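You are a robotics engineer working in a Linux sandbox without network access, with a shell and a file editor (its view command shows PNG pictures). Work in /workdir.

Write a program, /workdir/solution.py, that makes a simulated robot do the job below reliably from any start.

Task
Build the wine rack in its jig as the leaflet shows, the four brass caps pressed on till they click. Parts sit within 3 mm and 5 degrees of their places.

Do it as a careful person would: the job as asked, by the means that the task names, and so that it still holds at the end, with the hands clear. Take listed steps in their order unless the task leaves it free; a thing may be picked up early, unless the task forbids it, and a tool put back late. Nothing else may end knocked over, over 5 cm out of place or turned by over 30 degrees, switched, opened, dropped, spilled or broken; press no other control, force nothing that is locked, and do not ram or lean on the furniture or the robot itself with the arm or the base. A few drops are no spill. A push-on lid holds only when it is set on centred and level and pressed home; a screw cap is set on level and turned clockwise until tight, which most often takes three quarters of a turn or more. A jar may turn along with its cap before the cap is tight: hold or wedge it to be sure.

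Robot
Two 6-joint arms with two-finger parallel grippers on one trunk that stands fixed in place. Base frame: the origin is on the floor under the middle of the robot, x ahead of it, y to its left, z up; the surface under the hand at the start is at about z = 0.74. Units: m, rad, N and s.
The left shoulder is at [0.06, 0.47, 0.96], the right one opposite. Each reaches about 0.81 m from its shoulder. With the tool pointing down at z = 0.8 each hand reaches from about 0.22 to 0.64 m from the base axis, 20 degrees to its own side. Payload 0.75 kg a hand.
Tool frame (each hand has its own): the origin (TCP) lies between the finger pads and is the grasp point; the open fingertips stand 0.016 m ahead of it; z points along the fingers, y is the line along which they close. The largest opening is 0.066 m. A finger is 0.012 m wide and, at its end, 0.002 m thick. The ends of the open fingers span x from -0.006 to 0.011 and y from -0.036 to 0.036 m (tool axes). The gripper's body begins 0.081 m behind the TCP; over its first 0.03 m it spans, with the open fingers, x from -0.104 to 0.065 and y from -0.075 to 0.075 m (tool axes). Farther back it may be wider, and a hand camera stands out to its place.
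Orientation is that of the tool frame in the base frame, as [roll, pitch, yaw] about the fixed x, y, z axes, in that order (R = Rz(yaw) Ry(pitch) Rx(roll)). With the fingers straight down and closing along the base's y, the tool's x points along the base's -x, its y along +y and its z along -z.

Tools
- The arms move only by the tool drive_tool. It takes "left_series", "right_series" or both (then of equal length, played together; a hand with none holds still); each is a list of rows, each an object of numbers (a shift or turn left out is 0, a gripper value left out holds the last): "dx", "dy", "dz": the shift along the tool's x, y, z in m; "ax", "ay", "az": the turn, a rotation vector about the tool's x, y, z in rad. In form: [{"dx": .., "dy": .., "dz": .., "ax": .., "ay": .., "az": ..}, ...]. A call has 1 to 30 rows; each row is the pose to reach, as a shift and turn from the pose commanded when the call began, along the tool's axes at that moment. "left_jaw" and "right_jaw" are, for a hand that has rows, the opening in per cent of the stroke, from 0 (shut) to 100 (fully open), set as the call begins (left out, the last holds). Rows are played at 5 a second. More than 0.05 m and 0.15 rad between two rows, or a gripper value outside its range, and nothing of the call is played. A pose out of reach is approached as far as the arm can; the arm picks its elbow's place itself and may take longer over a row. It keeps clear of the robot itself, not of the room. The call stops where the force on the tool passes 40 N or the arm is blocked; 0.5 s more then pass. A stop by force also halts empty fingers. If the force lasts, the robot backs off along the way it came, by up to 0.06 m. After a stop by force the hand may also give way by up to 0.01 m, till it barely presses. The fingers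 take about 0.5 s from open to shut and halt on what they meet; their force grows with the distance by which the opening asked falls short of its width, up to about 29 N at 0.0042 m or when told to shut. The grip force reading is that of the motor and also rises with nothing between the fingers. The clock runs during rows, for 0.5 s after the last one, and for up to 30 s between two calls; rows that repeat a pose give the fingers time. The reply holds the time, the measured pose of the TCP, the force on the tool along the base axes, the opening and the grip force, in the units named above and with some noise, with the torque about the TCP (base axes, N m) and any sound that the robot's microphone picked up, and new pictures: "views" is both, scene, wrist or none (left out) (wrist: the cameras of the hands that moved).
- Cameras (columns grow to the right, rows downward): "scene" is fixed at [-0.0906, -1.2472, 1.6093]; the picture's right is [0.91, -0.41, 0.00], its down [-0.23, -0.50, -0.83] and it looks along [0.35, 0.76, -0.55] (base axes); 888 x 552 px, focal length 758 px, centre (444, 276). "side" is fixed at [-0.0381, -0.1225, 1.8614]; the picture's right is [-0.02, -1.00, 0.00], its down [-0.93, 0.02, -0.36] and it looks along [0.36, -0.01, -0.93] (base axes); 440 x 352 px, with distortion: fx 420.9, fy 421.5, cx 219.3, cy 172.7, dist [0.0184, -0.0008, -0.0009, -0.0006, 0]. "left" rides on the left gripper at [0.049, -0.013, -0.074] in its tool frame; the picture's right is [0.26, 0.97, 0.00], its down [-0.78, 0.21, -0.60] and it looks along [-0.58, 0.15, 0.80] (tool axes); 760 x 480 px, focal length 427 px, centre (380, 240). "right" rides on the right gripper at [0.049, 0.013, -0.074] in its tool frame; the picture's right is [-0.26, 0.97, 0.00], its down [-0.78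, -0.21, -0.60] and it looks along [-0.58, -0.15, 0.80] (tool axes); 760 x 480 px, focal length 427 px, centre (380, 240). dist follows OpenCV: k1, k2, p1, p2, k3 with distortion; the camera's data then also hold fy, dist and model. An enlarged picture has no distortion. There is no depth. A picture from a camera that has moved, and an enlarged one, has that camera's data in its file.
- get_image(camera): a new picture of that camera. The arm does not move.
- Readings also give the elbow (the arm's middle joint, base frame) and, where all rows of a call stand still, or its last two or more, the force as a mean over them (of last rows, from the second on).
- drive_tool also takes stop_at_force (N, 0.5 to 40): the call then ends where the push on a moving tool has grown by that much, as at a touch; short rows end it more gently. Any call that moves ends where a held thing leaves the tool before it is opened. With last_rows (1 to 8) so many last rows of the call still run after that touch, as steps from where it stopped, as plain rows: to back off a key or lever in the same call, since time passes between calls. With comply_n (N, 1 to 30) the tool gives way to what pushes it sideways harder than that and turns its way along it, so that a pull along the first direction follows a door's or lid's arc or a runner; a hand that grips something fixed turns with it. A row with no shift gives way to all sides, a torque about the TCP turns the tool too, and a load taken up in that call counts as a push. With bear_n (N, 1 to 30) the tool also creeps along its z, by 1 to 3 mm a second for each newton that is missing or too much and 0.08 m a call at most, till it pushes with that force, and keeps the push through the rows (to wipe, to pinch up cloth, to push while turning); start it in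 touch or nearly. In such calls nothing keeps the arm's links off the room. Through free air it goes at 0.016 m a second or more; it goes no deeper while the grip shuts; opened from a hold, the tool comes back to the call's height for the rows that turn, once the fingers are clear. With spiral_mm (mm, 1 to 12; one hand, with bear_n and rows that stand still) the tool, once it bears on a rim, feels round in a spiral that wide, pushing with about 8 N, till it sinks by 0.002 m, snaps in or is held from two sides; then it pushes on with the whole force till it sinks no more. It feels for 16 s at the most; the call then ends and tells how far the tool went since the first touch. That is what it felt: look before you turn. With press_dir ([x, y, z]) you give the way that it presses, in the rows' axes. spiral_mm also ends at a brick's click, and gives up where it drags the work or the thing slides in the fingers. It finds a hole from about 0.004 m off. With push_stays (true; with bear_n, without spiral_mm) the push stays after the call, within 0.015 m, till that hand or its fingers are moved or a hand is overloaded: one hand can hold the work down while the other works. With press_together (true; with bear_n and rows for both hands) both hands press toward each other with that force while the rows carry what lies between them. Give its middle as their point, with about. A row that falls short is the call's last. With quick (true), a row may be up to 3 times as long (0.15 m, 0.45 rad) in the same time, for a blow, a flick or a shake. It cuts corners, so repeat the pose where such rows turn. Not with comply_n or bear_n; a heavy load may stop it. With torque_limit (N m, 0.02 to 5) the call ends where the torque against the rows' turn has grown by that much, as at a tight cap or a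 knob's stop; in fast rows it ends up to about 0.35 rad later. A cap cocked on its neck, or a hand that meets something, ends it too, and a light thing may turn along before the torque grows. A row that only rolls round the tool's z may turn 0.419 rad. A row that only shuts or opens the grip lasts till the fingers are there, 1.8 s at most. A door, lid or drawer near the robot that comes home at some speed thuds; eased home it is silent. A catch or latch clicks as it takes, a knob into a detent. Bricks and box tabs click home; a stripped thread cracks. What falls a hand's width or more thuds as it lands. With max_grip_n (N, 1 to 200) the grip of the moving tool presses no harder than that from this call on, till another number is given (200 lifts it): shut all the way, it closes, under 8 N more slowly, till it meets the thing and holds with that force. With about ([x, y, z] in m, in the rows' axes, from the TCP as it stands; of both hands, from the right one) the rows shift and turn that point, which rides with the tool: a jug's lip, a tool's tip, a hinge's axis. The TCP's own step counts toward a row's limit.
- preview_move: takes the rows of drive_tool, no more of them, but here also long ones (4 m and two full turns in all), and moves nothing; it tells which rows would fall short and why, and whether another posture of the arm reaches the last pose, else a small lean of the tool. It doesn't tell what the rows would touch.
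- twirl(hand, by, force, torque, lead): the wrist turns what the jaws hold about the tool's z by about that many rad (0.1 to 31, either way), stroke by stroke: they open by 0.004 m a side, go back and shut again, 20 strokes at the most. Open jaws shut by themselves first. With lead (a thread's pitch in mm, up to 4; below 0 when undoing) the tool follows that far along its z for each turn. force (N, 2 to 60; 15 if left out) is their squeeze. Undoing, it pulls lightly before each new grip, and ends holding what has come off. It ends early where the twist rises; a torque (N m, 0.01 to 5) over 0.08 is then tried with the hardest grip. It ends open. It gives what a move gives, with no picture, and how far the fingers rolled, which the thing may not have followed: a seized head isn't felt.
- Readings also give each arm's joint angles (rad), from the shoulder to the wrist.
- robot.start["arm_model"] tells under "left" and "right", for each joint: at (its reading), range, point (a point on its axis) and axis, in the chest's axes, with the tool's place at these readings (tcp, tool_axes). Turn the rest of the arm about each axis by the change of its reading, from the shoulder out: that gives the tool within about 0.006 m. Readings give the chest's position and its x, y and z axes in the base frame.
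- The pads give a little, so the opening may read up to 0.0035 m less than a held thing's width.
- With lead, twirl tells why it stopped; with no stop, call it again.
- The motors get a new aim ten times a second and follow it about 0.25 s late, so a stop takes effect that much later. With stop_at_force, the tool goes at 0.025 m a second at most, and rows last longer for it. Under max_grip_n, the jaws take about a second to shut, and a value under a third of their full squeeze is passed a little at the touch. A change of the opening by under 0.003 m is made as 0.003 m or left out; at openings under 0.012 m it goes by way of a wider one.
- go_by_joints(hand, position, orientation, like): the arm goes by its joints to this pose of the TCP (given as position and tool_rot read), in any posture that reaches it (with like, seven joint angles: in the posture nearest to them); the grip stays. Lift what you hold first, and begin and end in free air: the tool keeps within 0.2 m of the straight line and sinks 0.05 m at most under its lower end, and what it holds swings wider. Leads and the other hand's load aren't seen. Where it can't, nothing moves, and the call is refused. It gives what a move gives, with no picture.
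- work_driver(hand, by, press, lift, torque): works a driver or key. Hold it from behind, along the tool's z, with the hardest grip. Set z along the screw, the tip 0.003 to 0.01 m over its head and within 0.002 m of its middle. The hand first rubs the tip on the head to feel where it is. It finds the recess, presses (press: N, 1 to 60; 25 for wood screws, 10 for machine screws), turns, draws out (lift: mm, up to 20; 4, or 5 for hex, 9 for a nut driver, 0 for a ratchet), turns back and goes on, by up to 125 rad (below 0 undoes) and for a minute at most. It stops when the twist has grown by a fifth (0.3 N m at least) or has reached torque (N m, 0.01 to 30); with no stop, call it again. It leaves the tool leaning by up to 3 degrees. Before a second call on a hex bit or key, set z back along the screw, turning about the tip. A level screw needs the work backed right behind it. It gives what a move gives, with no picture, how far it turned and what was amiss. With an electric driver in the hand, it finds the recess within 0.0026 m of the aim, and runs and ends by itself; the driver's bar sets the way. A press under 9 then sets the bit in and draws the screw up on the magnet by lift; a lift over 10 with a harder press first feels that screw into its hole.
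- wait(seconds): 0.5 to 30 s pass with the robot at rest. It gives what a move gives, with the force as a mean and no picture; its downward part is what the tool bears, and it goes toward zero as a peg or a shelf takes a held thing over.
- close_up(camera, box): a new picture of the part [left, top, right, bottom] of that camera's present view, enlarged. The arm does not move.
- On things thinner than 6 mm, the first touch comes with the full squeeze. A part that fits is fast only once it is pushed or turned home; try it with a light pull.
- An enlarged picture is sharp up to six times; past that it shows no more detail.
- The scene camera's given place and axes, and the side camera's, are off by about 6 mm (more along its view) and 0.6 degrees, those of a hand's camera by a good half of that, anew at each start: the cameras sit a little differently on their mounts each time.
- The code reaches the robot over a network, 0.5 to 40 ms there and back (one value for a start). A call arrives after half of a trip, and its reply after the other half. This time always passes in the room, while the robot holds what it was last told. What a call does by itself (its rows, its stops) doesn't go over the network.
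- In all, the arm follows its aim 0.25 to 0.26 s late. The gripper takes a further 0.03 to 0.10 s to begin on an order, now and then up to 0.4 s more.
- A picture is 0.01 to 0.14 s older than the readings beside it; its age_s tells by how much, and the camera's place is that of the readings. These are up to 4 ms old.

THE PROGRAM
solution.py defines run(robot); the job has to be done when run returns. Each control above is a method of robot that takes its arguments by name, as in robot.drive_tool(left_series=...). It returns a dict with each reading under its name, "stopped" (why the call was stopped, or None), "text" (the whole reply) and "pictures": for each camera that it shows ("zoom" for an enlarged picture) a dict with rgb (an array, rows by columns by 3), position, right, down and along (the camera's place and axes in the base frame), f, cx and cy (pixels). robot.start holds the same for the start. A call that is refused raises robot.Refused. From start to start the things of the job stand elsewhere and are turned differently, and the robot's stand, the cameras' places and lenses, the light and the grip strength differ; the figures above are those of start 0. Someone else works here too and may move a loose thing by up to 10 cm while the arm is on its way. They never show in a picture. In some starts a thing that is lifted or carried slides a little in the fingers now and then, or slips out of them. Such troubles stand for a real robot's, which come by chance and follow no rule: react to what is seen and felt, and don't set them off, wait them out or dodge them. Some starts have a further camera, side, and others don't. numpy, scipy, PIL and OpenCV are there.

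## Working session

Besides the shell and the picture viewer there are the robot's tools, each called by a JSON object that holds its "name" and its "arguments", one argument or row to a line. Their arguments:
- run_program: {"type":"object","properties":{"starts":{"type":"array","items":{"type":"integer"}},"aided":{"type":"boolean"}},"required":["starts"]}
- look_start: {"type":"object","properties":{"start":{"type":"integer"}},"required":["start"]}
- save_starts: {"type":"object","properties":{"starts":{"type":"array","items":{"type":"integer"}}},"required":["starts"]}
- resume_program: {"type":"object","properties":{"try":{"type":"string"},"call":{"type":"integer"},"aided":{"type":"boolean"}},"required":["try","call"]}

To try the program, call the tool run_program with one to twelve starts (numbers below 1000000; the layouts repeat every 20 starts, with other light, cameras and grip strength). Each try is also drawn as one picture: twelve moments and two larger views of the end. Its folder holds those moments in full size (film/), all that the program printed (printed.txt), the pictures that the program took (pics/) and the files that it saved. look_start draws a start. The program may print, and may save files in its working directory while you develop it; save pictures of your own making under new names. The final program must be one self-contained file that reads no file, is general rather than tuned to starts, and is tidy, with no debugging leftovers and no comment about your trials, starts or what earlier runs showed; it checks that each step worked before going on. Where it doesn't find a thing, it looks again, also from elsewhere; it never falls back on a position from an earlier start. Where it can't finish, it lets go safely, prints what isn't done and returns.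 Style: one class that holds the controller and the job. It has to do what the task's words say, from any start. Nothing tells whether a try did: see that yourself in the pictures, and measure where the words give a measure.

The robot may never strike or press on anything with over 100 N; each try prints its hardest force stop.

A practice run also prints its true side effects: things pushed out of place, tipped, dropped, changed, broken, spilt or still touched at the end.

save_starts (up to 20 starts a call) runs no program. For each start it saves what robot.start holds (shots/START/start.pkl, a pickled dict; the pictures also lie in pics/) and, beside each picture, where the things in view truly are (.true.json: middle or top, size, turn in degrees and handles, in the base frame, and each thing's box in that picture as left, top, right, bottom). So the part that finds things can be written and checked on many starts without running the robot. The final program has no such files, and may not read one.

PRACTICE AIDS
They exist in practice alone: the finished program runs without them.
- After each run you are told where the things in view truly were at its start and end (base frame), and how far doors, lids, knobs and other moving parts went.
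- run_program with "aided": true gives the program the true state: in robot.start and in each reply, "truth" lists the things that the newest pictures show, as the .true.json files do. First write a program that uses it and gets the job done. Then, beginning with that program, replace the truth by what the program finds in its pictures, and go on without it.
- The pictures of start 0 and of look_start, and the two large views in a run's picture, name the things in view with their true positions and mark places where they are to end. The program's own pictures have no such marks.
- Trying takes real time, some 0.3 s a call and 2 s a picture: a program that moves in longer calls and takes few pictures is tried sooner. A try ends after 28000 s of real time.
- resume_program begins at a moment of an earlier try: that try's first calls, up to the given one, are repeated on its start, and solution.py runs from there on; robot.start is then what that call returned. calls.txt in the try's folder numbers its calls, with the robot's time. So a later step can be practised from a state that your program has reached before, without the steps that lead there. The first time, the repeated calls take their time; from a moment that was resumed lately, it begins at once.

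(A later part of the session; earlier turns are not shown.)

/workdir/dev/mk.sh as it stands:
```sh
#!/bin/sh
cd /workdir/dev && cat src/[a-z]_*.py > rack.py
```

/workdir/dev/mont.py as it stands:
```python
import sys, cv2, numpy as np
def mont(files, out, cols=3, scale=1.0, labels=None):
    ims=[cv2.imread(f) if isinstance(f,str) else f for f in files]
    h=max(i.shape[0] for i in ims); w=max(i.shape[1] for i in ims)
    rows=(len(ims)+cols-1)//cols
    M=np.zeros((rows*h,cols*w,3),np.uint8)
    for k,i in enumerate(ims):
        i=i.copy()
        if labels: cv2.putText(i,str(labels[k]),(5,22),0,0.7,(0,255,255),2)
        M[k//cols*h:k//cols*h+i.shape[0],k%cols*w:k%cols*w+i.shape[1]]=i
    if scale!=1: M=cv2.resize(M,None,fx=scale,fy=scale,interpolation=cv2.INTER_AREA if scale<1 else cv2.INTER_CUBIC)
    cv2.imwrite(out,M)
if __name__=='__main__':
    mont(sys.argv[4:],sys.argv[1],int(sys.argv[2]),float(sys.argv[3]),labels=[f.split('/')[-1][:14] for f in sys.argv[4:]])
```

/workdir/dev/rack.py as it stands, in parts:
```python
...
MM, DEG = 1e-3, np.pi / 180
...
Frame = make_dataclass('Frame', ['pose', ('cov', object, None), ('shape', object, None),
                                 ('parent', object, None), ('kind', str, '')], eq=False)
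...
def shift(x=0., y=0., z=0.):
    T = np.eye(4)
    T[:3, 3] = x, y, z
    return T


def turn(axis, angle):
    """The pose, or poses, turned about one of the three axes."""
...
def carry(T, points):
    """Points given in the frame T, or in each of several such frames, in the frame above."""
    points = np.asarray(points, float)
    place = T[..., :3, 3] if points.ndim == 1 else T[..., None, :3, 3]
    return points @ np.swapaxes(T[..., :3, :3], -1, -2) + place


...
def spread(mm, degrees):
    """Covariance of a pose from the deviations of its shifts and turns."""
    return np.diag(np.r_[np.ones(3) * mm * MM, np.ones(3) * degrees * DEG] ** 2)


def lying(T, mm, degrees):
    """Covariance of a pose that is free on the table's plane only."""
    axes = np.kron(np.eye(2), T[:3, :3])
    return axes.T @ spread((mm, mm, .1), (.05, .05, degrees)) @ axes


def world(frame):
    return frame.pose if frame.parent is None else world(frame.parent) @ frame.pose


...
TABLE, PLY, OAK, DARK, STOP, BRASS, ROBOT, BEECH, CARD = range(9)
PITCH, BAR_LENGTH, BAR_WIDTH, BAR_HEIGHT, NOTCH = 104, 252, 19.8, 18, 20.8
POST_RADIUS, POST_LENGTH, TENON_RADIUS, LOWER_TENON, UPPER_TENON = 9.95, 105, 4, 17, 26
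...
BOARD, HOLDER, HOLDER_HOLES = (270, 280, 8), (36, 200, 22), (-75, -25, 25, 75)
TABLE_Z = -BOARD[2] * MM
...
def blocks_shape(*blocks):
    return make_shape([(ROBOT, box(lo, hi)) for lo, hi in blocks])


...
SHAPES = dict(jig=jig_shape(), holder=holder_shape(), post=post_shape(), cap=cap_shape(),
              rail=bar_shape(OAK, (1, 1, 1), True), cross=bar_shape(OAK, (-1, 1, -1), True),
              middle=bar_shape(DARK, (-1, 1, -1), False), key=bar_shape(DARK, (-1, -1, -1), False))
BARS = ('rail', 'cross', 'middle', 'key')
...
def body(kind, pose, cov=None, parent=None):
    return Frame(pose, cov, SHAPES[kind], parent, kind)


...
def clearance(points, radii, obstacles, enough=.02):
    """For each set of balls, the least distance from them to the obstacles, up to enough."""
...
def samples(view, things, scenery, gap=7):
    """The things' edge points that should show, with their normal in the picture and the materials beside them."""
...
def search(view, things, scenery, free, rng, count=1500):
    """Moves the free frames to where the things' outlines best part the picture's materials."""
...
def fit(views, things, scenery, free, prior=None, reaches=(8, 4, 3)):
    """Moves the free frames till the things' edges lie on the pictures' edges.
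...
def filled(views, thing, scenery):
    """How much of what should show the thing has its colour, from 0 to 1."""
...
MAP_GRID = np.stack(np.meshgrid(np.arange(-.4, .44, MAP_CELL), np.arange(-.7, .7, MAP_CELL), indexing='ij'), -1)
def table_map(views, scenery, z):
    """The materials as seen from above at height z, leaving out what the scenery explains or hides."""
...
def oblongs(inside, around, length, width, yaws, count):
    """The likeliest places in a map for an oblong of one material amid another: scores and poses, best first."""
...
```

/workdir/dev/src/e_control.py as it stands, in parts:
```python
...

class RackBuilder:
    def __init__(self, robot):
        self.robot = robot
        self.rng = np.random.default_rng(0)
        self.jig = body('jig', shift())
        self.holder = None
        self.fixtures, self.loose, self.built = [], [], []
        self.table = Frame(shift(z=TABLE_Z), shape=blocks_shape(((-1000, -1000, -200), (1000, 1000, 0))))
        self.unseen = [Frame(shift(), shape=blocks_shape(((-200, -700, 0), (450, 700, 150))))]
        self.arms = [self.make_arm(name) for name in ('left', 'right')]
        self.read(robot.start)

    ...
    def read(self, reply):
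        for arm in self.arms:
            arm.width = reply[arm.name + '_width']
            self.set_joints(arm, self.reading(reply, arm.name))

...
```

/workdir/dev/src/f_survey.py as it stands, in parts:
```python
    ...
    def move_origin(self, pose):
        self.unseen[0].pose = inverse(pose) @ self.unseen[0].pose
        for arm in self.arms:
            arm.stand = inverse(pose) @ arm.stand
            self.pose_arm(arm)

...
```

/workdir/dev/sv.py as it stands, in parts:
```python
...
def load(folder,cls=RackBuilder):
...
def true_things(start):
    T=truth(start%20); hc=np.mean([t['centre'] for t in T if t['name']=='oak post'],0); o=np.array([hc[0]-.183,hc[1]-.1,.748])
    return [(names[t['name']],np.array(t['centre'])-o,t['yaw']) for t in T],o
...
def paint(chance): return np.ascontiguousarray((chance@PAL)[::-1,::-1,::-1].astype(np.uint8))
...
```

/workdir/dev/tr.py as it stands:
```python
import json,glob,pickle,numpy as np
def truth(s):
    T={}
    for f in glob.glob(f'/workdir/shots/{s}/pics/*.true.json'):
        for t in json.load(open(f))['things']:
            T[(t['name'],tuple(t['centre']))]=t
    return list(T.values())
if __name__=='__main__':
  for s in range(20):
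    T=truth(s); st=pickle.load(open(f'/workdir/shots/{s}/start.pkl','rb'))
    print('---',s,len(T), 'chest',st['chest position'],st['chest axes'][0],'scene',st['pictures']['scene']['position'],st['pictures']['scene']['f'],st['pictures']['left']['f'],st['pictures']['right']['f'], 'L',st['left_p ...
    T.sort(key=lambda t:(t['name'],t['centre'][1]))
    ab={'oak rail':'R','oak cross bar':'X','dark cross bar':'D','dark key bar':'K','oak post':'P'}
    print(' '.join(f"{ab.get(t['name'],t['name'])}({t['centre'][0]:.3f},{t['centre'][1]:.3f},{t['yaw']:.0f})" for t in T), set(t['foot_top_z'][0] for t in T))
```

{"name": "run_program", "arguments": {
  "starts": [1,2,3,4,5,6,7,8,9,10]
}}

```text
start 1: the program ran to its end; ended at 45 s after 24 calls; force stops 0; side effects: none; picture: runs/011_start1/film.png
truly, at the start (base frame, m): oak rail middle [0.315, 0.161, 0.749], turned -94.0 degrees; oak rail middle [0.397, -0.435, 0.749], turned -88.0 degrees; oak cross bar middle [0.484, -0.424, 0.749], turned -88.0 degrees; oak cross bar middle [0.432, 0.197, 0.749], turned -92.0 degrees; dark cross bar middle [0.548, 0.226, 0.749], turned -83.0 degrees; dark key bar middle [0.649, -0.436, 0.749], turned -79.0 degrees; oak rail middle [0.376, 0.181, 0.749], turned -83.0 degrees; oak rail middle [0.315, -0.416, 0.749], turned -96.0 degrees; oak cross bar middle [0.438, -0.384, 0.749], turned -90.0 degrees; oak cross bar middle [0.488, 0.202, 0.749], turned -88.0 degrees; dark cross bar middle [0.554, -0.359, 0.749], turned -102.0 degrees; dark key bar middle [0.6, 0.213, 0.749], turned -91.0 degrees; oak post middle [0.648, 0.09, 0.819], turned 90.0 degrees; oak post middle [0.648, 0.04, 0.819], turned 90.0 degrees; oak post middle [0.648, -0.01, 0.819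], turned 90.0 degrees; oak post middle [0.648, -0.06, 0.819], turned 90.0 degrees
truly, at the end (base frame, m): oak rail middle [0.315, 0.161, 0.749], turned -94.0 degrees; oak rail middle [0.397, -0.435, 0.749], turned -88.0 degrees; oak cross bar middle [0.484, -0.424, 0.749], turned -88.0 degrees; oak cross bar middle [0.432, 0.197, 0.749], turned -92.0 degrees; dark cross bar middle [0.548, 0.226, 0.749], turned -83.0 degrees; dark key bar middle [0.649, -0.436, 0.749], turned -79.0 degrees; oak rail middle [0.376, 0.181, 0.749], turned -83.0 degrees; oak rail middle [0.315, -0.416, 0.749], turned -96.0 degrees; oak cross bar middle [0.438, -0.384, 0.749], turned -90.0 degrees; oak cross bar middle [0.488, 0.202, 0.749], turned -88.0 degrees; dark cross bar middle [0.554, -0.359, 0.749], turned -102.0 degrees; dark key bar middle [0.6, 0.213, 0.749], turned -91.0 degrees; oak post middle [0.648, 0.09, 0.819], turned 90.0 degrees; oak post middle [0.648, 0.04, 0.819], turned 90.0 degrees; oak post middle [0.648, -0.01, 0.819], turned 90.0 degrees; oak post middle [0.648, -0.06, 0.819], turned 90.0 degrees

start 2: the program ran to its end; ended at 46 s after 24 calls; force stops 0; side effects: none; picture: runs/011_start2/film.png
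truly, at the start (base frame, m): oak rail middle [0.254, 0.346, 0.749], turned -92.0 degrees; oak rail middle [0.343, -0.333, 0.749], turned -87.0 degrees; oak cross bar middle [0.451, -0.259, 0.749], turned -89.0 degrees; oak cross bar middle [0.395, 0.339, 0.749], turned -87.0 degrees; dark cross bar middle [0.496, 0.304, 0.749], turned -91.0 degrees; dark key bar middle [0.536, -0.267, 0.749], turned -92.0 degrees; oak rail middle [0.321, 0.286, 0.749], turned -87.0 degrees; oak rail middle [0.272, -0.294, 0.749], turned -92.0 degrees; oak cross bar middle [0.408, -0.285, 0.749], turned -91.0 degrees; oak cross bar middle [0.449, 0.318, 0.749], turned -89.0 degrees; dark cross bar middle [0.496, -0.285, 0.749], turned -90.0 degrees; dark key bar middle [0.551, 0.313, 0.749], turned -94.0 degrees; oak post middle [0.598, 0.19, 0.819], turned 90.0 degrees; oak post middle [0.598, 0.14, 0.819], turned 90.0 degrees; oak post middle [0.598, 0.09, 0.819], turned 90.0 degrees; oak post middle [0.598, 0.04, 0.819], turned 90.0 degrees
truly, at the end (base frame, m): oak rail middle [0.254, 0.346, 0.749], turned -92.0 degrees; oak rail middle [0.343, -0.333, 0.749], turned -87.0 degrees; oak cross bar middle [0.451, -0.259, 0.749], turned -89.0 degrees; oak cross bar middle [0.395, 0.339, 0.749], turned -87.0 degrees; dark cross bar middle [0.496, 0.304, 0.749], turned -91.0 degrees; dark key bar middle [0.536, -0.267, 0.749], turned -92.0 degrees; oak rail middle [0.321, 0.286, 0.749], turned -87.0 degrees; oak rail middle [0.272, -0.294, 0.749], turned -92.0 degrees; oak cross bar middle [0.408, -0.285, 0.749], turned -91.0 degrees; oak cross bar middle [0.449, 0.318, 0.749], turned -89.0 degrees; dark cross bar middle [0.496, -0.285, 0.749], turned -90.0 degrees; dark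 key bar middle [0.551, 0.313, 0.749], turned -94.0 degrees; oak post middle [0.598, 0.19, 0.819], turned 90.0 degrees; oak post middle [0.598, 0.14, 0.819], turned 90.0 degrees; oak post middle [0.598, 0.09, 0.819], turned 90.0 degrees; oak post middle [0.598, 0.04, 0.819], turned 90.0 degrees

start 3: the program ran to its end; ended at 46 s after 25 calls; force stops 0; side effects: none; picture: runs/011_start3/film.png
truly, at the start (base frame, m): oak rail middle [0.332, 0.234, 0.749], turned -83.0 degrees; oak rail middle [0.378, -0.421, 0.749], turned -91.0 degrees; oak cross bar middle [0.481, -0.357, 0.749], turned -87.0 degrees; oak cross bar middle [0.448, 0.225, 0.749], turned -88.0 degrees; dark cross bar middle [0.544, 0.228, 0.749], turned -90.0 degrees; dark key bar middle [0.589, -0.411, 0.749], turned -90.0 degrees; oak rail middle [0.391, 0.217, 0.749], turned -87.0 degrees; oak rail middle [0.314, -0.398, 0.749], turned -94.0 degrees; oak cross bar middle [0.43, -0.36, 0.749], turned -86.0 degrees; oak cross bar middle [0.49, 0.199, 0.749], turned -89.0 degrees; dark cross bar middle [0.536, -0.403, 0.749], turned -89.0 degrees; dark key bar middle [0.639, 0.243, 0.749], turned -103.0 degrees; oak post middle [0.648, 0.09, 0.819], turned 90.0 degrees; oak post middle [0.648, 0.04, 0.819], turned 90.0 degrees; oak post middle [0.648, -0.01, 0.819], turned 90.0 degrees; oak post middle [0.648, -0.06, 0.819], turned 90.0 degrees
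truly, at the end (base frame, m): oak rail middle [0.332, 0.234, 0.749], turned -83.0 degrees; oak rail middle [0.378, -0.421, 0.749], turned -91.0 degrees; oak cross bar middle [0.481, -0.357, 0.749], turned -87.0 degrees; oak cross bar middle [0.448, 0.225, 0.749], turned -88.0 degrees; dark cross bar middle [0.544, 0.228, 0.749], turned -90.0 degrees; dark key bar middle [0.589, -0.411, 0.749], turned -90.0 degrees; oak rail middle [0.391, 0.217, 0.749], turned -87.0 degrees; oak rail middle [0.314, -0.398, 0.749], turned -94.0 degrees; oak cross bar middle [0.43, -0.36, 0.749], turned -86.0 degrees; oak cross bar middle [0.49, 0.199, 0.749], turned -89.0 degrees; dark cross bar middle [0.536, -0.403, 0.749], turned -89.0 degrees; dark key bar middle [0.639, 0.243, 0.749], turned -103.0 degrees; oak post middle [0.648, 0.09, 0.819], turned 90.0 degrees; oak post middle [0.648, 0.04, 0.819], turned 90.0 degrees; oak post middle [0.648, -0.01, 0.819], turned 90.0 degrees; oak post middle [0.648, -0.06, 0.819], turned 90.0 degrees

start 4: the program ran to its end; ended at 48 s after 25 calls; force stops 0; side effects: none; picture: runs/011_start4/film.png
truly, at the start (base frame, m): oak rail middle [0.332, 0.237, 0.749], turned -96.0 degrees; oak rail middle [0.346, -0.399, 0.749], turned -89.0 degrees; oak cross bar middle [0.498, -0.364, 0.749], turned -89.0 degrees; oak cross bar middle [0.436, 0.207, 0.749], turned -95.0 degrees; dark cross bar middle [0.543, 0.242, 0.749], turned -89.0 degrees; dark key bar middle [0.596, -0.406, 0.749], turned -88.0 degrees; oak rail middle [0.385, 0.239, 0.749], turned -90.0 degrees; oak rail middle [0.292, -0.433, 0.749], turned 86.0 degrees; oak cross bar middle [0.418, -0.365, 0.749], turned -78.0 degrees; oak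 cross bar middle [0.495, 0.207, 0.749], turned -90.0 degrees; dark cross bar middle [0.545, -0.395, 0.749], turned -91.0 degrees; dark key bar middle [0.599, 0.225, 0.749], turned -93.0 degrees; oak post middle [0.648, 0.09, 0.819], turned 90.0 degrees; oak post middle [0.648, 0.04, 0.819], turned 90.0 degrees; oak post middle [0.648, -0.01, 0.819], turned 90.0 degrees; oak post middle [0.648, -0.06, 0.819], turned 90.0 degrees
truly, at the end (base frame, m): oak rail middle [0.332, 0.237, 0.749], turned -96.0 degrees; oak rail middle [0.346, -0.399, 0.749], turned -89.0 degrees; oak cross bar middle [0.498, -0.364, 0.749], turned -89.0 degrees; oak cross bar middle [0.436, 0.207, 0.749], turned -95.0 degrees; dark cross bar middle [0.543, 0.242, 0.749], turned -89.0 degrees; dark key bar middle [0.596, -0.406, 0.749], turned -88.0 degrees; oak rail middle [0.385, 0.239, 0.749], turned -90.0 degrees; oak rail middle [0.292, -0.433, 0.749], turned 86.0 degrees; oak cross bar middle [0.418, -0.365, 0.749], turned -78.0 degrees; oak cross bar middle [0.495, 0.207, 0.749], turned -90.0 degrees; dark cross bar middle [0.545, -0.395, 0.749], turned -91.0 degrees; dark key bar middle [0.599, 0.225, 0.749], turned -93.0 degrees; oak post middle [0.648, 0.09, 0.819], turned 90.0 degrees; oak post middle [0.648, 0.04, 0.819], turned 90.0 degrees; oak post middle [0.648, -0.01, 0.819], turned 90.0 degrees; oak post middle [0.648, -0.06, 0.819], turned 90.0 degrees

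start 5: the program ran to its end; ended at 46 s after 25 calls; force stops 0; side effects: none; picture: runs/011_start5/film.png
truly, at the start (base frame, m): oak rail middle [0.252, 0.118, 0.749], turned -88.0 degrees; oak rail middle [0.346, -0.53, 0.749], turned -86.0 degrees; oak cross bar middle [0.44, -0.436, 0.749], turned -84.0 degrees; oak cross bar middle [0.381, 0.148, 0.749], turned -87.0 degrees; dark cross bar middle [0.496, 0.171, 0.749], turned -89.0 degrees; dark key bar middle [0.551, -0.462, 0.749], turned -91.0 degrees; oak rail middle [0.311, 0.136, 0.749], turned -85.0 degrees; oak rail middle [0.265, -0.351, 0.749], turned 93.0 degrees; oak cross bar middle [0.388, -0.434, 0.749], turned -90.0 degrees; oak cross bar middle [0.44, 0.162, 0.749], turned -85.0 degrees; dark cross bar middle [0.504, -0.46, 0.749], turned -88.0 degrees; dark key bar middle [0.537, 0.149, 0.749], turned -90.0 degrees; oak post middle [0.598, 0.04, 0.819], turned 90.0 degrees; oak post middle [0.598, -0.01, 0.819], turned 90.0 degrees; oak post middle [0.598, -0.06, 0.819], turned 90.0 degrees; oak post middle [0.598, -0.11, 0.819], turned 90.0 degrees
truly, at the end (base frame, m): oak rail middle [0.252, 0.118, 0.749], turned -88.0 degrees; oak rail middle [0.346, -0.53, 0.749], turned -86.0 degrees; oak cross bar middle [0.44, -0.436, 0.749], turned -84.0 degrees; oak cross bar middle [0.381, 0.148, 0.749], turned -87.0 degrees; dark cross bar middle [0.496, 0.171, 0.749], turned -89.0 degrees; dark key bar middle [0.551, -0.462, 0.749], turned -91.0 degrees; oak rail middle [0.311, 0.136, 0.749], turned -85.0 degrees; oak rail middle [0.265, -0.351, 0.749], turned 93.0 degrees; oak cross bar middle [0.388, -0.434, 0.749], turned -90.0 degrees; oak cross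 bar middle [0.44, 0.162, 0.749], turned -85.0 degrees; dark cross bar middle [0.504, -0.46, 0.749], turned -88.0 degrees; dark key bar middle [0.537, 0.149, 0.749], turned -90.0 degrees; oak post middle [0.598, 0.04, 0.819], turned 90.0 degrees; oak post middle [0.598, -0.01, 0.819], turned 90.0 degrees; oak post middle [0.598, -0.06, 0.819], turned 90.0 degrees; oak post middle [0.598, -0.11, 0.819], turned 90.0 degrees

start 6: the program ran to its end; ended at 46 s after 25 calls; force stops 0; side effects: none; picture: runs/011_start6/film.png
truly, at the start (base frame, m): oak rail middle [0.273, 0.195, 0.749], turned -85.0 degrees; oak rail middle [0.338, -0.454, 0.749], turned -88.0 degrees; oak cross bar middle [0.435, -0.423, 0.749], turned -96.0 degrees; oak cross bar middle [0.391, 0.188, 0.749], turned -94.0 degrees; dark cross bar middle [0.502, 0.187, 0.749], turned -87.0 degrees; dark key bar middle [0.567, -0.454, 0.749], turned -90.0 degrees; oak rail middle [0.329, 0.147, 0.749], turned -89.0 degrees; oak rail middle [0.259, -0.446, 0.749], turned -89.0 degrees; oak cross bar middle [0.388, -0.434, 0.749], turned -90.0 degrees; oak cross bar middle [0.458, 0.158, 0.749], turned -89.0 degrees; dark cross bar middle [0.521, -0.454, 0.749], turned -89.0 degrees; dark key bar middle [0.548, 0.138, 0.749], turned -91.0 degrees; oak post middle [0.598, 0.04, 0.819], turned 90.0 degrees; oak post middle [0.598, -0.01, 0.819], turned 90.0 degrees; oak post middle [0.598, -0.06, 0.819], turned 90.0 degrees; oak post middle [0.598, -0.11, 0.819], turned 90.0 degrees
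truly, at the end (base frame, m): oak rail middle [0.273, 0.195, 0.749], turned -85.0 degrees; oak rail middle [0.338, -0.454, 0.749], turned -88.0 degrees; oak cross bar middle [0.435, -0.423, 0.749], turned -96.0 degrees; oak cross bar middle [0.391, 0.188, 0.749], turned -94.0 degrees; dark cross bar middle [0.502, 0.187, 0.749], turned -87.0 degrees; dark key bar middle [0.567, -0.454, 0.749], turned -90.0 degrees; oak rail middle [0.329, 0.147, 0.749], turned -89.0 degrees; oak rail middle [0.259, -0.446, 0.749], turned -89.0 degrees; oak cross bar middle [0.388, -0.434, 0.749], turned -90.0 degrees; oak cross bar middle [0.458, 0.158, 0.749], turned -89.0 degrees; dark cross bar middle [0.521, -0.454, 0.749], turned -89.0 degrees; dark key bar middle [0.548, 0.138, 0.749], turned -91.0 degrees; oak post middle [0.598, 0.04, 0.819], turned 90.0 degrees; oak post middle [0.598, -0.01, 0.819], turned 90.0 degrees; oak post middle [0.598, -0.06, 0.819], turned 90.0 degrees; oak post middle [0.598, -0.11, 0.819], turned 90.0 degrees

start 7: the program ran to its end; ended at 46 s after 24 calls; force stops 0; side effects: none; picture: runs/011_start7/film.png
truly, at the start (base frame, m): oak rail middle [0.253, 0.234, 0.749], turned -90.0 degrees; oak rail middle [0.325, -0.352, 0.749], turned -93.0 degrees; oak cross bar middle [0.438, -0.421, 0.749], turned -88.0 degrees; oak cross bar middle [0.389, 0.224, 0.749], turned -91.0 degrees; dark cross bar middle [0.496, 0.223, 0.749], turned -85.0 degrees; dark key bar middle [0.543, -0.368, 0.749], turned -89.0 degrees; oak rail middle [0.322, 0.222, 0.749], turned -89.0 degrees; oak rail middle [0.265, -0.407, 0.749], turned -96.0 degrees; oak cross bar middle [0.376, -0.376, 0.749], turned 87.0 degrees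; oak cross bar middle [0.438, 0.211, 0.749], turned -94.0 degrees; dark cross bar middle [0.489, -0.367, 0.749], turned -89.0 degrees; dark key bar middle [0.552, 0.223, 0.749], turned -94.0 degrees; oak post middle [0.598, 0.09, 0.819], turned 90.0 degrees; oak post middle [0.598, 0.04, 0.819], turned 90.0 degrees; oak post middle [0.598, -0.01, 0.819], turned 90.0 degrees; oak post middle [0.598, -0.06, 0.819], turned 90.0 degrees
truly, at the end (base frame, m): oak rail middle [0.253, 0.234, 0.749], turned -90.0 degrees; oak rail middle [0.325, -0.352, 0.749], turned -93.0 degrees; oak cross bar middle [0.438, -0.421, 0.749], turned -88.0 degrees; oak cross bar middle [0.389, 0.224, 0.749], turned -91.0 degrees; dark cross bar middle [0.496, 0.223, 0.749], turned -85.0 degrees; dark key bar middle [0.543, -0.368, 0.749], turned -89.0 degrees; oak rail middle [0.322, 0.222, 0.749], turned -89.0 degrees; oak rail middle [0.265, -0.407, 0.749], turned -96.0 degrees; oak cross bar middle [0.376, -0.376, 0.749], turned 87.0 degrees; oak cross bar middle [0.438, 0.211, 0.749], turned -94.0 degrees; dark cross bar middle [0.489, -0.367, 0.749], turned -89.0 degrees; dark key bar middle [0.552, 0.223, 0.749], turned -94.0 degrees; oak post middle [0.598, 0.09, 0.819], turned 90.0 degrees; oak post middle [0.598, 0.04, 0.819], turned 90.0 degrees; oak post middle [0.598, -0.01, 0.819], turned 90.0 degrees; oak post middle [0.598, -0.06, 0.819], turned 90.0 degrees

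start 8: the program ran to its end; ended at 47 s after 25 calls; force stops 0; side effects: none; picture: runs/011_start8/film.png
truly, at the start (base frame, m): oak rail middle [0.303, 0.01, 0.749], turned 82.0 degrees; oak rail middle [0.392, -0.376, 0.749], turned -92.0 degrees; oak cross bar middle [0.477, -0.372, 0.749], turned -91.0 degrees; oak cross bar middle [0.446, 0.238, 0.749], turned -91.0 degrees; dark cross bar middle [0.546, 0.216, 0.749], turned -93.0 degrees; dark key bar middle [0.657, -0.424, 0.749], turned 86.0 degrees; oak rail middle [0.386, 0.23, 0.749], turned -82.0 degrees; oak rail middle [0.323, -0.342, 0.749], turned 98.0 degrees; oak cross bar middle [0.438, -0.384, 0.749], turned -90.0 degrees; oak cross bar middle [0.489, 0.199, 0.749], turned -89.0 degrees; dark cross bar middle [0.553, -0.483, 0.749], turned -80.0 degrees; dark key bar middle [0.606, 0.233, 0.749], turned -93.0 degrees; oak post middle [0.648, 0.09, 0.819], turned 90.0 degrees; oak post middle [0.648, 0.04, 0.819], turned 90.0 degrees; oak post middle [0.648, -0.01, 0.819], turned 90.0 degrees; oak post middle [0.648, -0.06, 0.819], turned 90.0 degrees
truly, at the end (base frame, m): oak rail middle [0.303, 0.01, 0.749], turned 82.0 degrees; oak rail middle [0.392, -0.376, 0.749], turned -92.0 degrees; oak cross bar middle [0.477, -0.372, 0.749], turned -91.0 degrees; oak cross bar middle [0.446, 0.238, 0.749], turned -91.0 degrees; dark cross bar middle [0.546, 0.216, 0.749], turned -93.0 degrees; dark key bar middle [0.657, -0.424, 0.749], turned 86.0 degrees; oak rail middle [0.386, 0.23, 0.749], turned -82.0 degrees; oak rail middle [0.323, -0.342, 0.749], turned 98.0 degrees; oak cross bar middle [0.438, -0.384, 0.749], turned -90.0 degrees; oak cross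 bar middle [0.489, 0.199, 0.749], turned -89.0 degrees; dark cross bar middle [0.553, -0.483, 0.749], turned -80.0 degrees; dark key bar middle [0.606, 0.233, 0.749], turned -93.0 degrees; oak post middle [0.648, 0.09, 0.819], turned 90.0 degrees; oak post middle [0.648, 0.04, 0.819], turned 90.0 degrees; oak post middle [0.648, -0.01, 0.819], turned 90.0 degrees; oak post middle [0.648, -0.06, 0.819], turned 90.0 degrees

start 9: the program ran to its end; ended at 45 s after 24 calls; force stops 0; side effects: none; picture: runs/011_start9/film.png
truly, at the start (base frame, m): oak rail middle [0.27, 0.073, 0.749], turned 88.0 degrees; oak rail middle [0.34, -0.407, 0.749], turned -91.0 degrees; oak cross bar middle [0.439, -0.376, 0.749], turned -87.0 degrees; oak cross bar middle [0.515, 0.231, 0.749], turned -86.0 degrees; dark cross bar middle [0.638, 0.242, 0.749], turned -88.0 degrees; dark key bar middle [0.556, -0.428, 0.749], turned -83.0 degrees; oak rail middle [0.356, 0.182, 0.749], turned -77.0 degrees; oak rail middle [0.264, -0.381, 0.749], turned -96.0 degrees; oak cross bar middle [0.383, -0.352, 0.749], turned -89.0 degrees; oak cross bar middle [0.443, 0.183, 0.749], turned -82.0 degrees; dark cross bar middle [0.489, -0.388, 0.749], turned -91.0 degrees; dark key bar middle [0.577, 0.245, 0.749], turned -94.0 degrees; oak post middle [0.598, 0.09, 0.819], turned 90.0 degrees; oak post middle [0.598, 0.04, 0.819], turned 90.0 degrees; oak post middle [0.598, -0.01, 0.819], turned 90.0 degrees; oak post middle [0.598, -0.06, 0.819], turned 90.0 degrees
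truly, at the end (base frame, m): oak rail middle [0.27, 0.073, 0.749], turned 88.0 degrees; oak rail middle [0.34, -0.407, 0.749], turned -91.0 degrees; oak cross bar middle [0.439, -0.376, 0.749], turned -87.0 degrees; oak cross bar middle [0.515, 0.231, 0.749], turned -86.0 degrees; dark cross bar middle [0.638, 0.242, 0.749], turned -88.0 degrees; dark key bar middle [0.556, -0.428, 0.749], turned -83.0 degrees; oak rail middle [0.356, 0.182, 0.749], turned -77.0 degrees; oak rail middle [0.264, -0.381, 0.749], turned -96.0 degrees; oak cross bar middle [0.383, -0.352, 0.749], turned -89.0 degrees; oak cross bar middle [0.443, 0.183, 0.749], turned -82.0 degrees; dark cross bar middle [0.489, -0.388, 0.749], turned -91.0 degrees; dark key bar middle [0.577, 0.245, 0.749], turned -94.0 degrees; oak post middle [0.598, 0.09, 0.819], turned 90.0 degrees; oak post middle [0.598, 0.04, 0.819], turned 90.0 degrees; oak post middle [0.598, -0.01, 0.819], turned 90.0 degrees; oak post middle [0.598, -0.06, 0.819], turned 90.0 degrees

start 10: the program ran to its end; ended at 46 s after 24 calls; force stops 0; side effects: none; picture: runs/011_start10/film.png
truly, at the start (base frame, m): oak rail middle [0.314, 0.303, 0.749], turned -94.0 degrees; oak rail middle [0.392, -0.278, 0.749], turned -89.0 degrees; oak cross bar middle [0.495, -0.326, 0.749], turned -97.0 degrees; oak cross bar middle [0.442, 0.312, 0.749], turned -92.0 degrees; dark cross bar middle [0.543, 0.328, 0.749], turned -84.0 degrees; dark key bar middle [0.603, -0.303, 0.749], turned -90.0 degrees; oak rail middle [0.377, 0.321, 0.749], turned -95.0 degrees; oak rail middle [0.315, -0.288, 0.749], turned 73.0 degrees; oak cross bar middle [0.438, -0.308, 0.749], turned -92.0 degrees;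 oak cross bar middle [0.492, 0.314, 0.749], turned -91.0 degrees; dark cross bar middle [0.551, -0.317, 0.749], turned -87.0 degrees; dark key bar middle [0.643, 0.342, 0.749], turned -109.0 degrees; oak post middle [0.648, 0.19, 0.819], turned 90.0 degrees; oak post middle [0.648, 0.14, 0.819], turned 90.0 degrees; oak post middle [0.648, 0.09, 0.819], turned 90.0 degrees; oak post middle [0.648, 0.04, 0.819], turned 90.0 degrees
truly, at the end (base frame, m): oak rail middle [0.314, 0.303, 0.749], turned -94.0 degrees; oak rail middle [0.392, -0.278, 0.749], turned -89.0 degrees; oak cross bar middle [0.495, -0.326, 0.749], turned -97.0 degrees; oak cross bar middle [0.442, 0.312, 0.749], turned -92.0 degrees; dark cross bar middle [0.543, 0.328, 0.749], turned -84.0 degrees; dark key bar middle [0.603, -0.303, 0.749], turned -90.0 degrees; oak rail middle [0.377, 0.321, 0.749], turned -95.0 degrees; oak rail middle [0.315, -0.288, 0.749], turned 73.0 degrees; oak cross bar middle [0.438, -0.308, 0.749], turned -92.0 degrees; oak cross bar middle [0.492, 0.314, 0.749], turned -91.0 degrees; dark cross bar middle [0.551, -0.317, 0.749], turned -87.0 degrees; dark key bar middle [0.643, 0.342, 0.749], turned -109.0 degrees; oak post middle [0.648, 0.19, 0.819], turned 90.0 degrees; oak post middle [0.648, 0.14, 0.819], turned 90.0 degrees; oak post middle [0.648, 0.09, 0.819], turned 90.0 degrees; oak post middle [0.648, 0.04, 0.819], turned 90.0 degrees
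```

```bash
cd /workdir/dev; grep -c False ../runs/011_*/dbg.txt | tr '\n' ' '; python -c "
from sv import *
ims=[]
for s in range(1,11):
    b,views,s=load(f'../runs/011_start{s}')
    ims.append(paint(table_map(views,[b.jig],TABLE_Z+.01))[40:,30:-30])
mont(ims,'m1.png',3,.9,labels=list(range(1,11)))
"
```

```text
../runs/011_start1/dbg.txt:2 ../runs/011_start10/dbg.txt:2 ../runs/011_start2/dbg.txt:2 ../runs/011_start3/dbg.txt:2 ../runs/011_start4/dbg.txt:2 ../runs/011_start5/dbg.txt:2 ../runs/011_start6/dbg.txt:2 ../runs/011_start7/dbg.txt:2 ../runs/011_start8/dbg.txt:2 ../runs/011_start9/dbg.txt:2 
```

View /workdir/dev/m1.png

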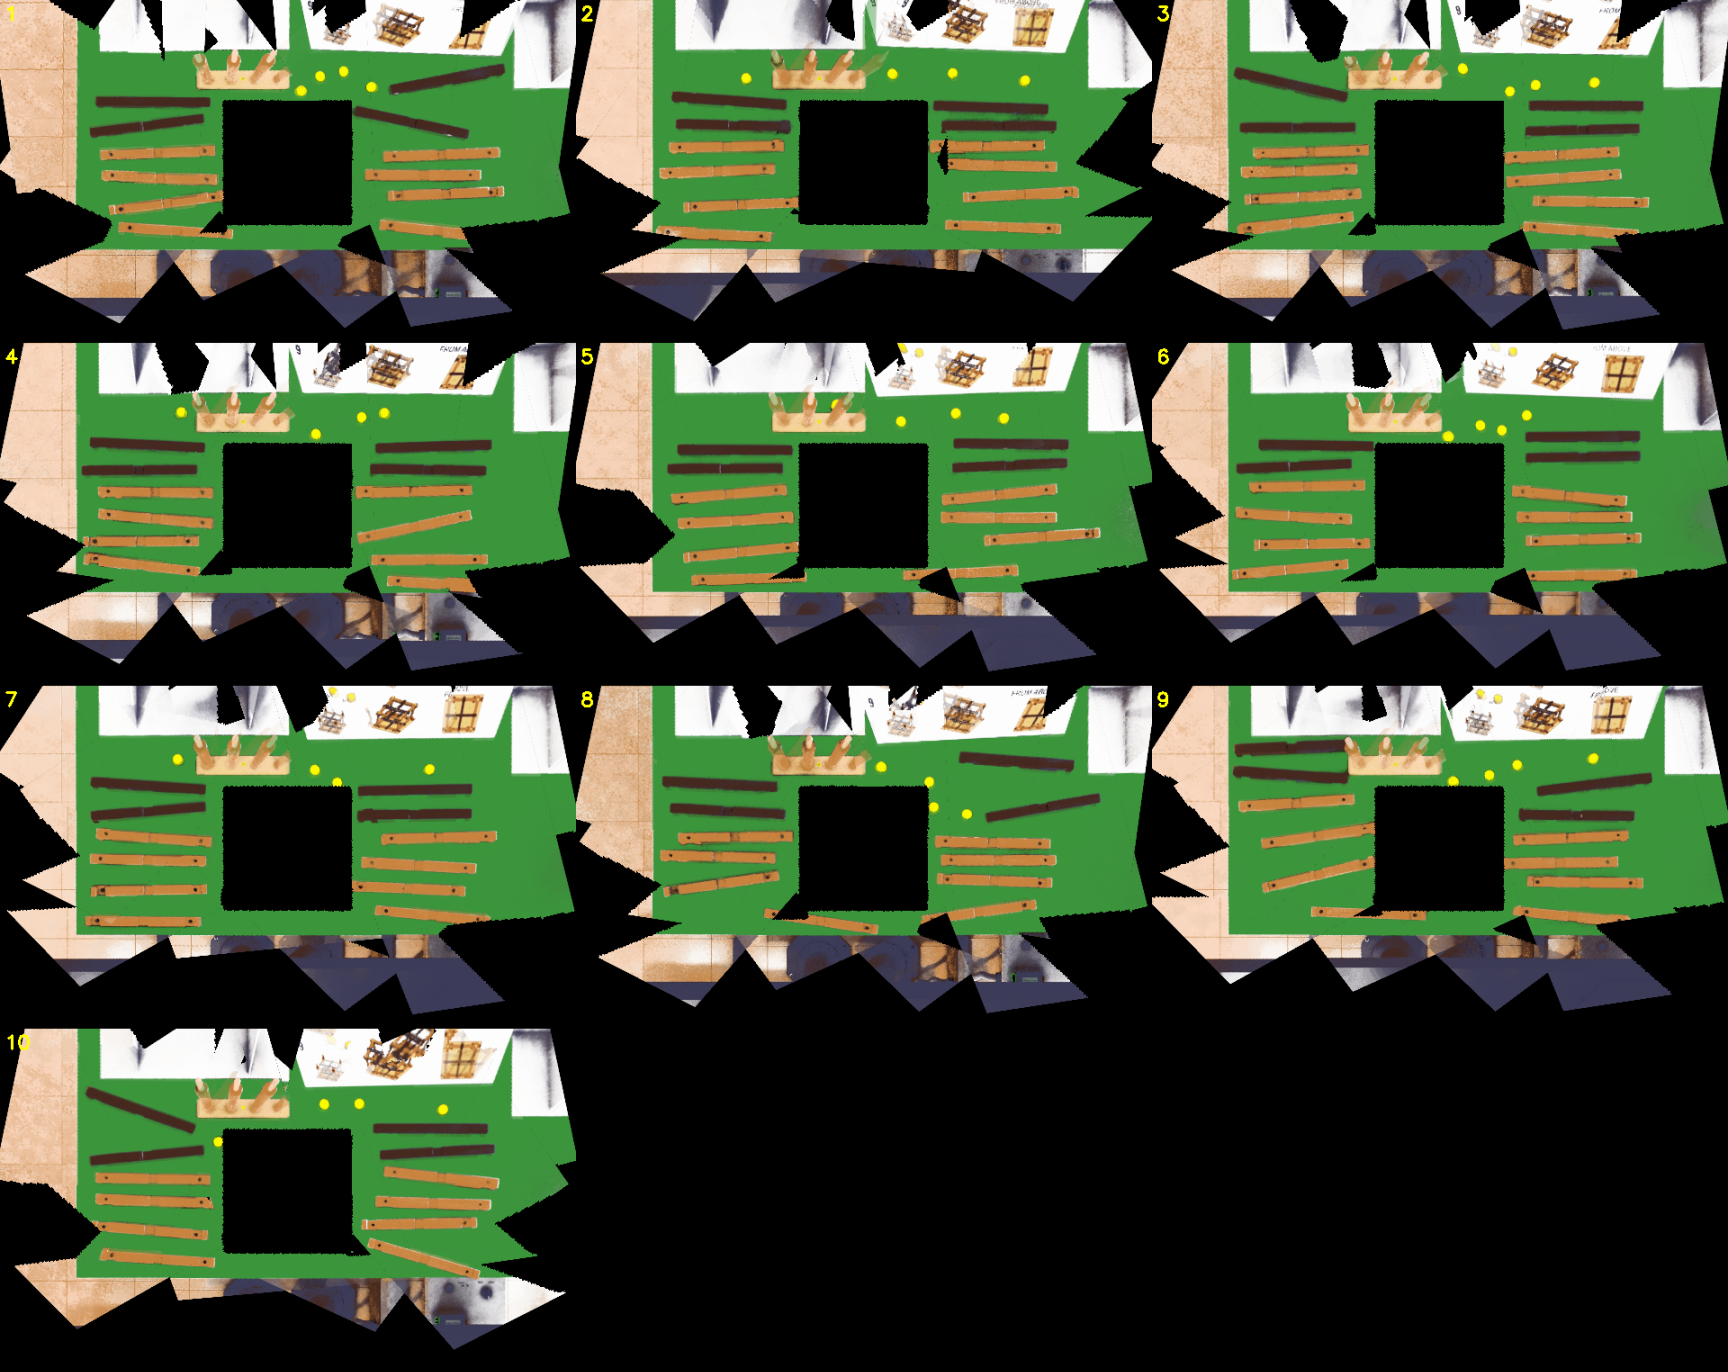

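```bash
cd /workdir/dev; python - <<'EOF'
s=open('src/f_survey.py').read()
s=s.rstrip('\n')+'''

    def match(self, views, things, scenery):
        """Fits a guessed thing, and those that ride on it, to the views; tells how well they show there."""
        thing, scenery = things[0], scenery + things
        shown = [len(samples(view, things, scenery, 14).point) for view in views]
        views = [views[k] for k in np.argsort(shown)[::-1][:3] if shown[k] > .2 * max(shown)]
        if not views:
            return 0
        guess = thing.pose
        search(views[0], things, scenery, [thing], self.rng, 400)
        result = fit(views, things, scenery, [thing], [guess], (8, 5, 3, 3))
        thing.cov = result.cov[thing] + lying(thing.pose, 1.5, .5)
        return result.support * filled(views, thing, scenery) ** .5

    def find_posts(self, views):
        """Finds the holder with the posts in it."""
        chance, tries = table_map(views, self.things(), TABLE_Z + HOLDER[2] * MM), []
        for _, spot in oblongs(chance[..., PLY], chance[..., TABLE], *HOLDER[1::-1], YAWS, 3):
            pose = shift(z=TABLE_Z + HOLDER[2] * MM) @ spot @ turn(2, 90 * DEG)
            holder = body('holder', pose, lying(pose, 10, 3))
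            things = [holder] + [body('post', shift(y=y * MM), parent=holder) for y in HOLDER_HOLES]
            tries.append((self.match(views, things, self.things()), things))
        score, things = max(tries, key=lambda row: row[0], default=(0, None))
        if score > SURE:
            self.holder = things[0]
            self.fixtures.append(self.holder)
            self.loose += [body('post', world(post), spread((1, 1, .3), (.4, .4, .01))) for post in things[1:]]

    def find_walls(self, views):
        """Keeps the arms off the leaflet and the other cards, which lean back from the far side of the table."""
        card = cv2.blur(table_map(views, self.things(), TABLE_Z)[..., CARD], (7, 3)) > .6
        card &= MAP_GRID[..., 0] > BOARD[0] / 2 * MM
        strips = card.reshape(len(card), -1, 10).any(2)
        feet = np.where(strips.any(0), MAP_GRID[strips.argmax(0), 0, 0] - 2 * MM, MAP_GRID[-1, 0, 0])
        feet = np.floor(np.minimum(feet, np.median(feet)) / .005) * .005
        firsts = np.flatnonzero(np.diff(feet, prepend=0))
        self.keep_out = [Frame(shift(feet[a], MAP_GRID[0, 10 * a, 1], TABLE_Z) @ turn(1, CARD_LEAN),
                               shape=blocks_shape(((0, 0, 0), (200, 20 * (b - a), 400))))
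                         for a, b in zip(firsts, [*firsts[1:], len(feet)])]

    def lacking(self, kind):
        return sum(own == kind for own, _ in SEATS) - sum(thing.kind == kind for thing in self.things())

    def find_parts(self, views):
        """Looks in the views for the bars and caps that aren't known."""
        for kinds in (('rail', 'cross'), ('middle', 'key'), ('cap',)):
            count, shape = sum(map(self.lacking, kinds)), SHAPES[kinds[0]]
            if count <= 0:
                continue
            size = (shape.hi - shape.lo) / MM
            chance, tries = table_map(views, self.things() + self.keep_out, TABLE_Z + .7 * size[2] * MM), []
            yaws = YAWS if size[0] > size[1] else [0]
            for _, spot in oblongs(chance[..., shape.material], chance[..., TABLE], *size[:2], yaws, count + 3):
                pose = shift(z=TABLE_Z - shape.lo[2]) @ spot
                guesses = [body(kind, pose, lying(pose, 10, 2)) for kind in kinds]
                tries.append(max([(self.match(views, [guess], self.things()), guess) for guess in guesses],
                                 key=lambda row: row[0]))
            for score, part in sorted(tries, key=lambda row: -row[0]):
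                if score > SURE and self.lacking(part.kind) > 0 and self.apart(part):
                    self.loose.append(part)

    def apart(self, part):
        """Whether a part's body is free of all known things."""
        points = carry(world(part), part.shape.filling)[None]
        return clearance(points, np.zeros(points.shape[1]), [t for t in self.things() if t is not part])[0] > -2 * MM
'''
open('src/f_survey.py','w').write(s)
s=open('src/e_control.py').read()
s=s.replace('self.unseen[0]','self.keep_out[0]').replace('self.unseen','self.keep_out')
s=s.replace('''
class RackBuilder:''','''
YAWS = np.arange(0, 180, 2) * DEG
SURE = .35
CARD_LEAN = 25 * DEG


def layer(z):
    """The seats of one layer of bars, in the leaflet's order."""
    pitch, z, across = PITCH * MM, (z + BAR_HEIGHT / 2) * MM, turn(2, 90 * DEG)
    return [('rail', shift(pitch, 0, z) @ across), ('rail', shift(-pitch, 0, z) @ across),
            ('cross', shift(0, pitch, z)), ('cross', shift(0, -pitch, z)), ('middle', shift(0, 0, z)),
            ('key', shift(0, 0, z) @ across)]


def corners(kind, z):
    return [(kind, shift(x * PITCH * MM, y * PITCH * MM, z * MM)) for x in (1, -1) for y in (1, -1)]


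SEATS = (layer(0) + corners('post', BAR_HEIGHT) + layer(BAR_HEIGHT + POST_LENGTH)
         + corners('cap', 2 * BAR_HEIGHT + POST_LENGTH))


class RackBuilder:''')
open('src/e_control.py','w').write(s)
s=open('src/f_survey.py').read().replace('self.unseen','self.keep_out'); open('src/f_survey.py','w').write(s)
EOF
./mk.sh; cat > t4.py <<'EOF'
from sv import *
class D(RackBuilder):
    def match(self,views,things,scenery):
        r=super().match(views,things,scenery); self.log.append((things[0],r)); return r
for f in sys.argv[1:]:
    b,views,s=load(f,D); b.log=[]; t=time.time()
    b.find_posts(views); b.find_walls(views); b.find_parts(views)
    T,o=true_things(s); errs=[]; wrong=[]
    for p in b.loose:
        if p.kind=='cap': continue
        k,c,yaw=min(T,key=lambda t:np.linalg.norm(t[1][:2]-p.pose[:2,3]))
        errs.append(np.abs(c[:2]-p.pose[:2,3]).max()/MM)
        if k!=p.kind: wrong.append((k,p.kind))
    acc=[r for t_,r in b.log if t_ in b.loose]; 
    near=lambda t_:min(np.linalg.norm(t_.pose[:2,3]-p.pose[:2,3]) for p in b.loose+[b.holder])<.01
    rej=[round(r,2) for t_,r in b.log if not near(t_)]
    marg=[(t_.kind,round(r-max(r2 for t2,r2 in b.log if t2 is not t_ and np.linalg.norm(t2.pose[:2,3]-t_.pose[:2,3])<.03),2)) for t_,r in b.log if t_ in b.loose and t_.kind in BARS]
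    print(s,'n',len(b.loose),'err %.1f'%max(errs),'wrong',wrong,'holder %.2f'%[r for t_,r in b.log if t_ is b.holder][0],'min acc %.2f'%min(acc),'max rej',max(rej,default=0),'margin',{k:float(min(m for kk,m in marg if kk==k)) for k in BARS},'walls',sorted({round(float(w.pose[0,3]),3) for w in b.keep_out}),len(b.keep_out),'t %.1f'%(time.time()-t))
    pickle.dump(b.loose,open(f'loose{s}.pkl','wb'))
EOF
python t4.py ../runs/007_start0 ../runs/011_start{1..10}
```

```text
0 n 18 err 1.1 wrong [('rail', 'cross')] holder 0.46 min acc 0.49 max rej 0.56 margin {'rail': 0.04, 'cross': 0.01, 'middle': 0.01, 'key': 0.08} walls [0.17, 0.175, 0.235, 0.24, 0.25] 7 t 52.2
1 n 18 err 2.1 wrong [('middle', 'key')] holder 0.41 min acc 0.43 max rej 0.58 margin {'rail': 0.01, 'cross': 0.0, 'middle': 0.03, 'key': 0.05} walls [0.165, 0.225, 0.24, 0.245, 0.25] 7 t 45.4
2 n 20 err 0.9 wrong [] holder 0.38 min acc 0.59 max rej 0.18 margin {'rail': 0.0, 'cross': 0.09, 'middle': 0.01, 'key': 0.07} walls [0.165, 0.17, 0.18, 0.19, 0.245, 0.25, 0.255] 10 t 47.6Traceback (most recent call last):
  File "/workdir/dev/t4.py", line 16, in <module>
    rej=[round(r,2) for t_,r in b.log if not near(t_)]
                                             ~~~~^^^^
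  File "/workdir/dev/t4.py", line 15, in <lambda>
    near=lambda t_:min(np.linalg.norm(t_.pose[:2,3]-p.pose[:2,3]) for p in b.loose+[b.holder])<.01
                   ~~~^^^^^^^^^^^^^^^^^^^^^^^^^^^^^^^^^^^^^^^^^^^^^^^^^^^^^^^^^^^^^^^^^^^^^^^^
  File "/workdir/dev/t4.py", line 15, in <genexpr>
    near=lambda t_:min(np.linalg.norm(t_.pose[:2,3]-p.pose[:2,3]) for p in b.loose+[b.holder])<.01
                                                    ^^^^^^
AttributeError: 'NoneType' object has no attribute 'pose'
```

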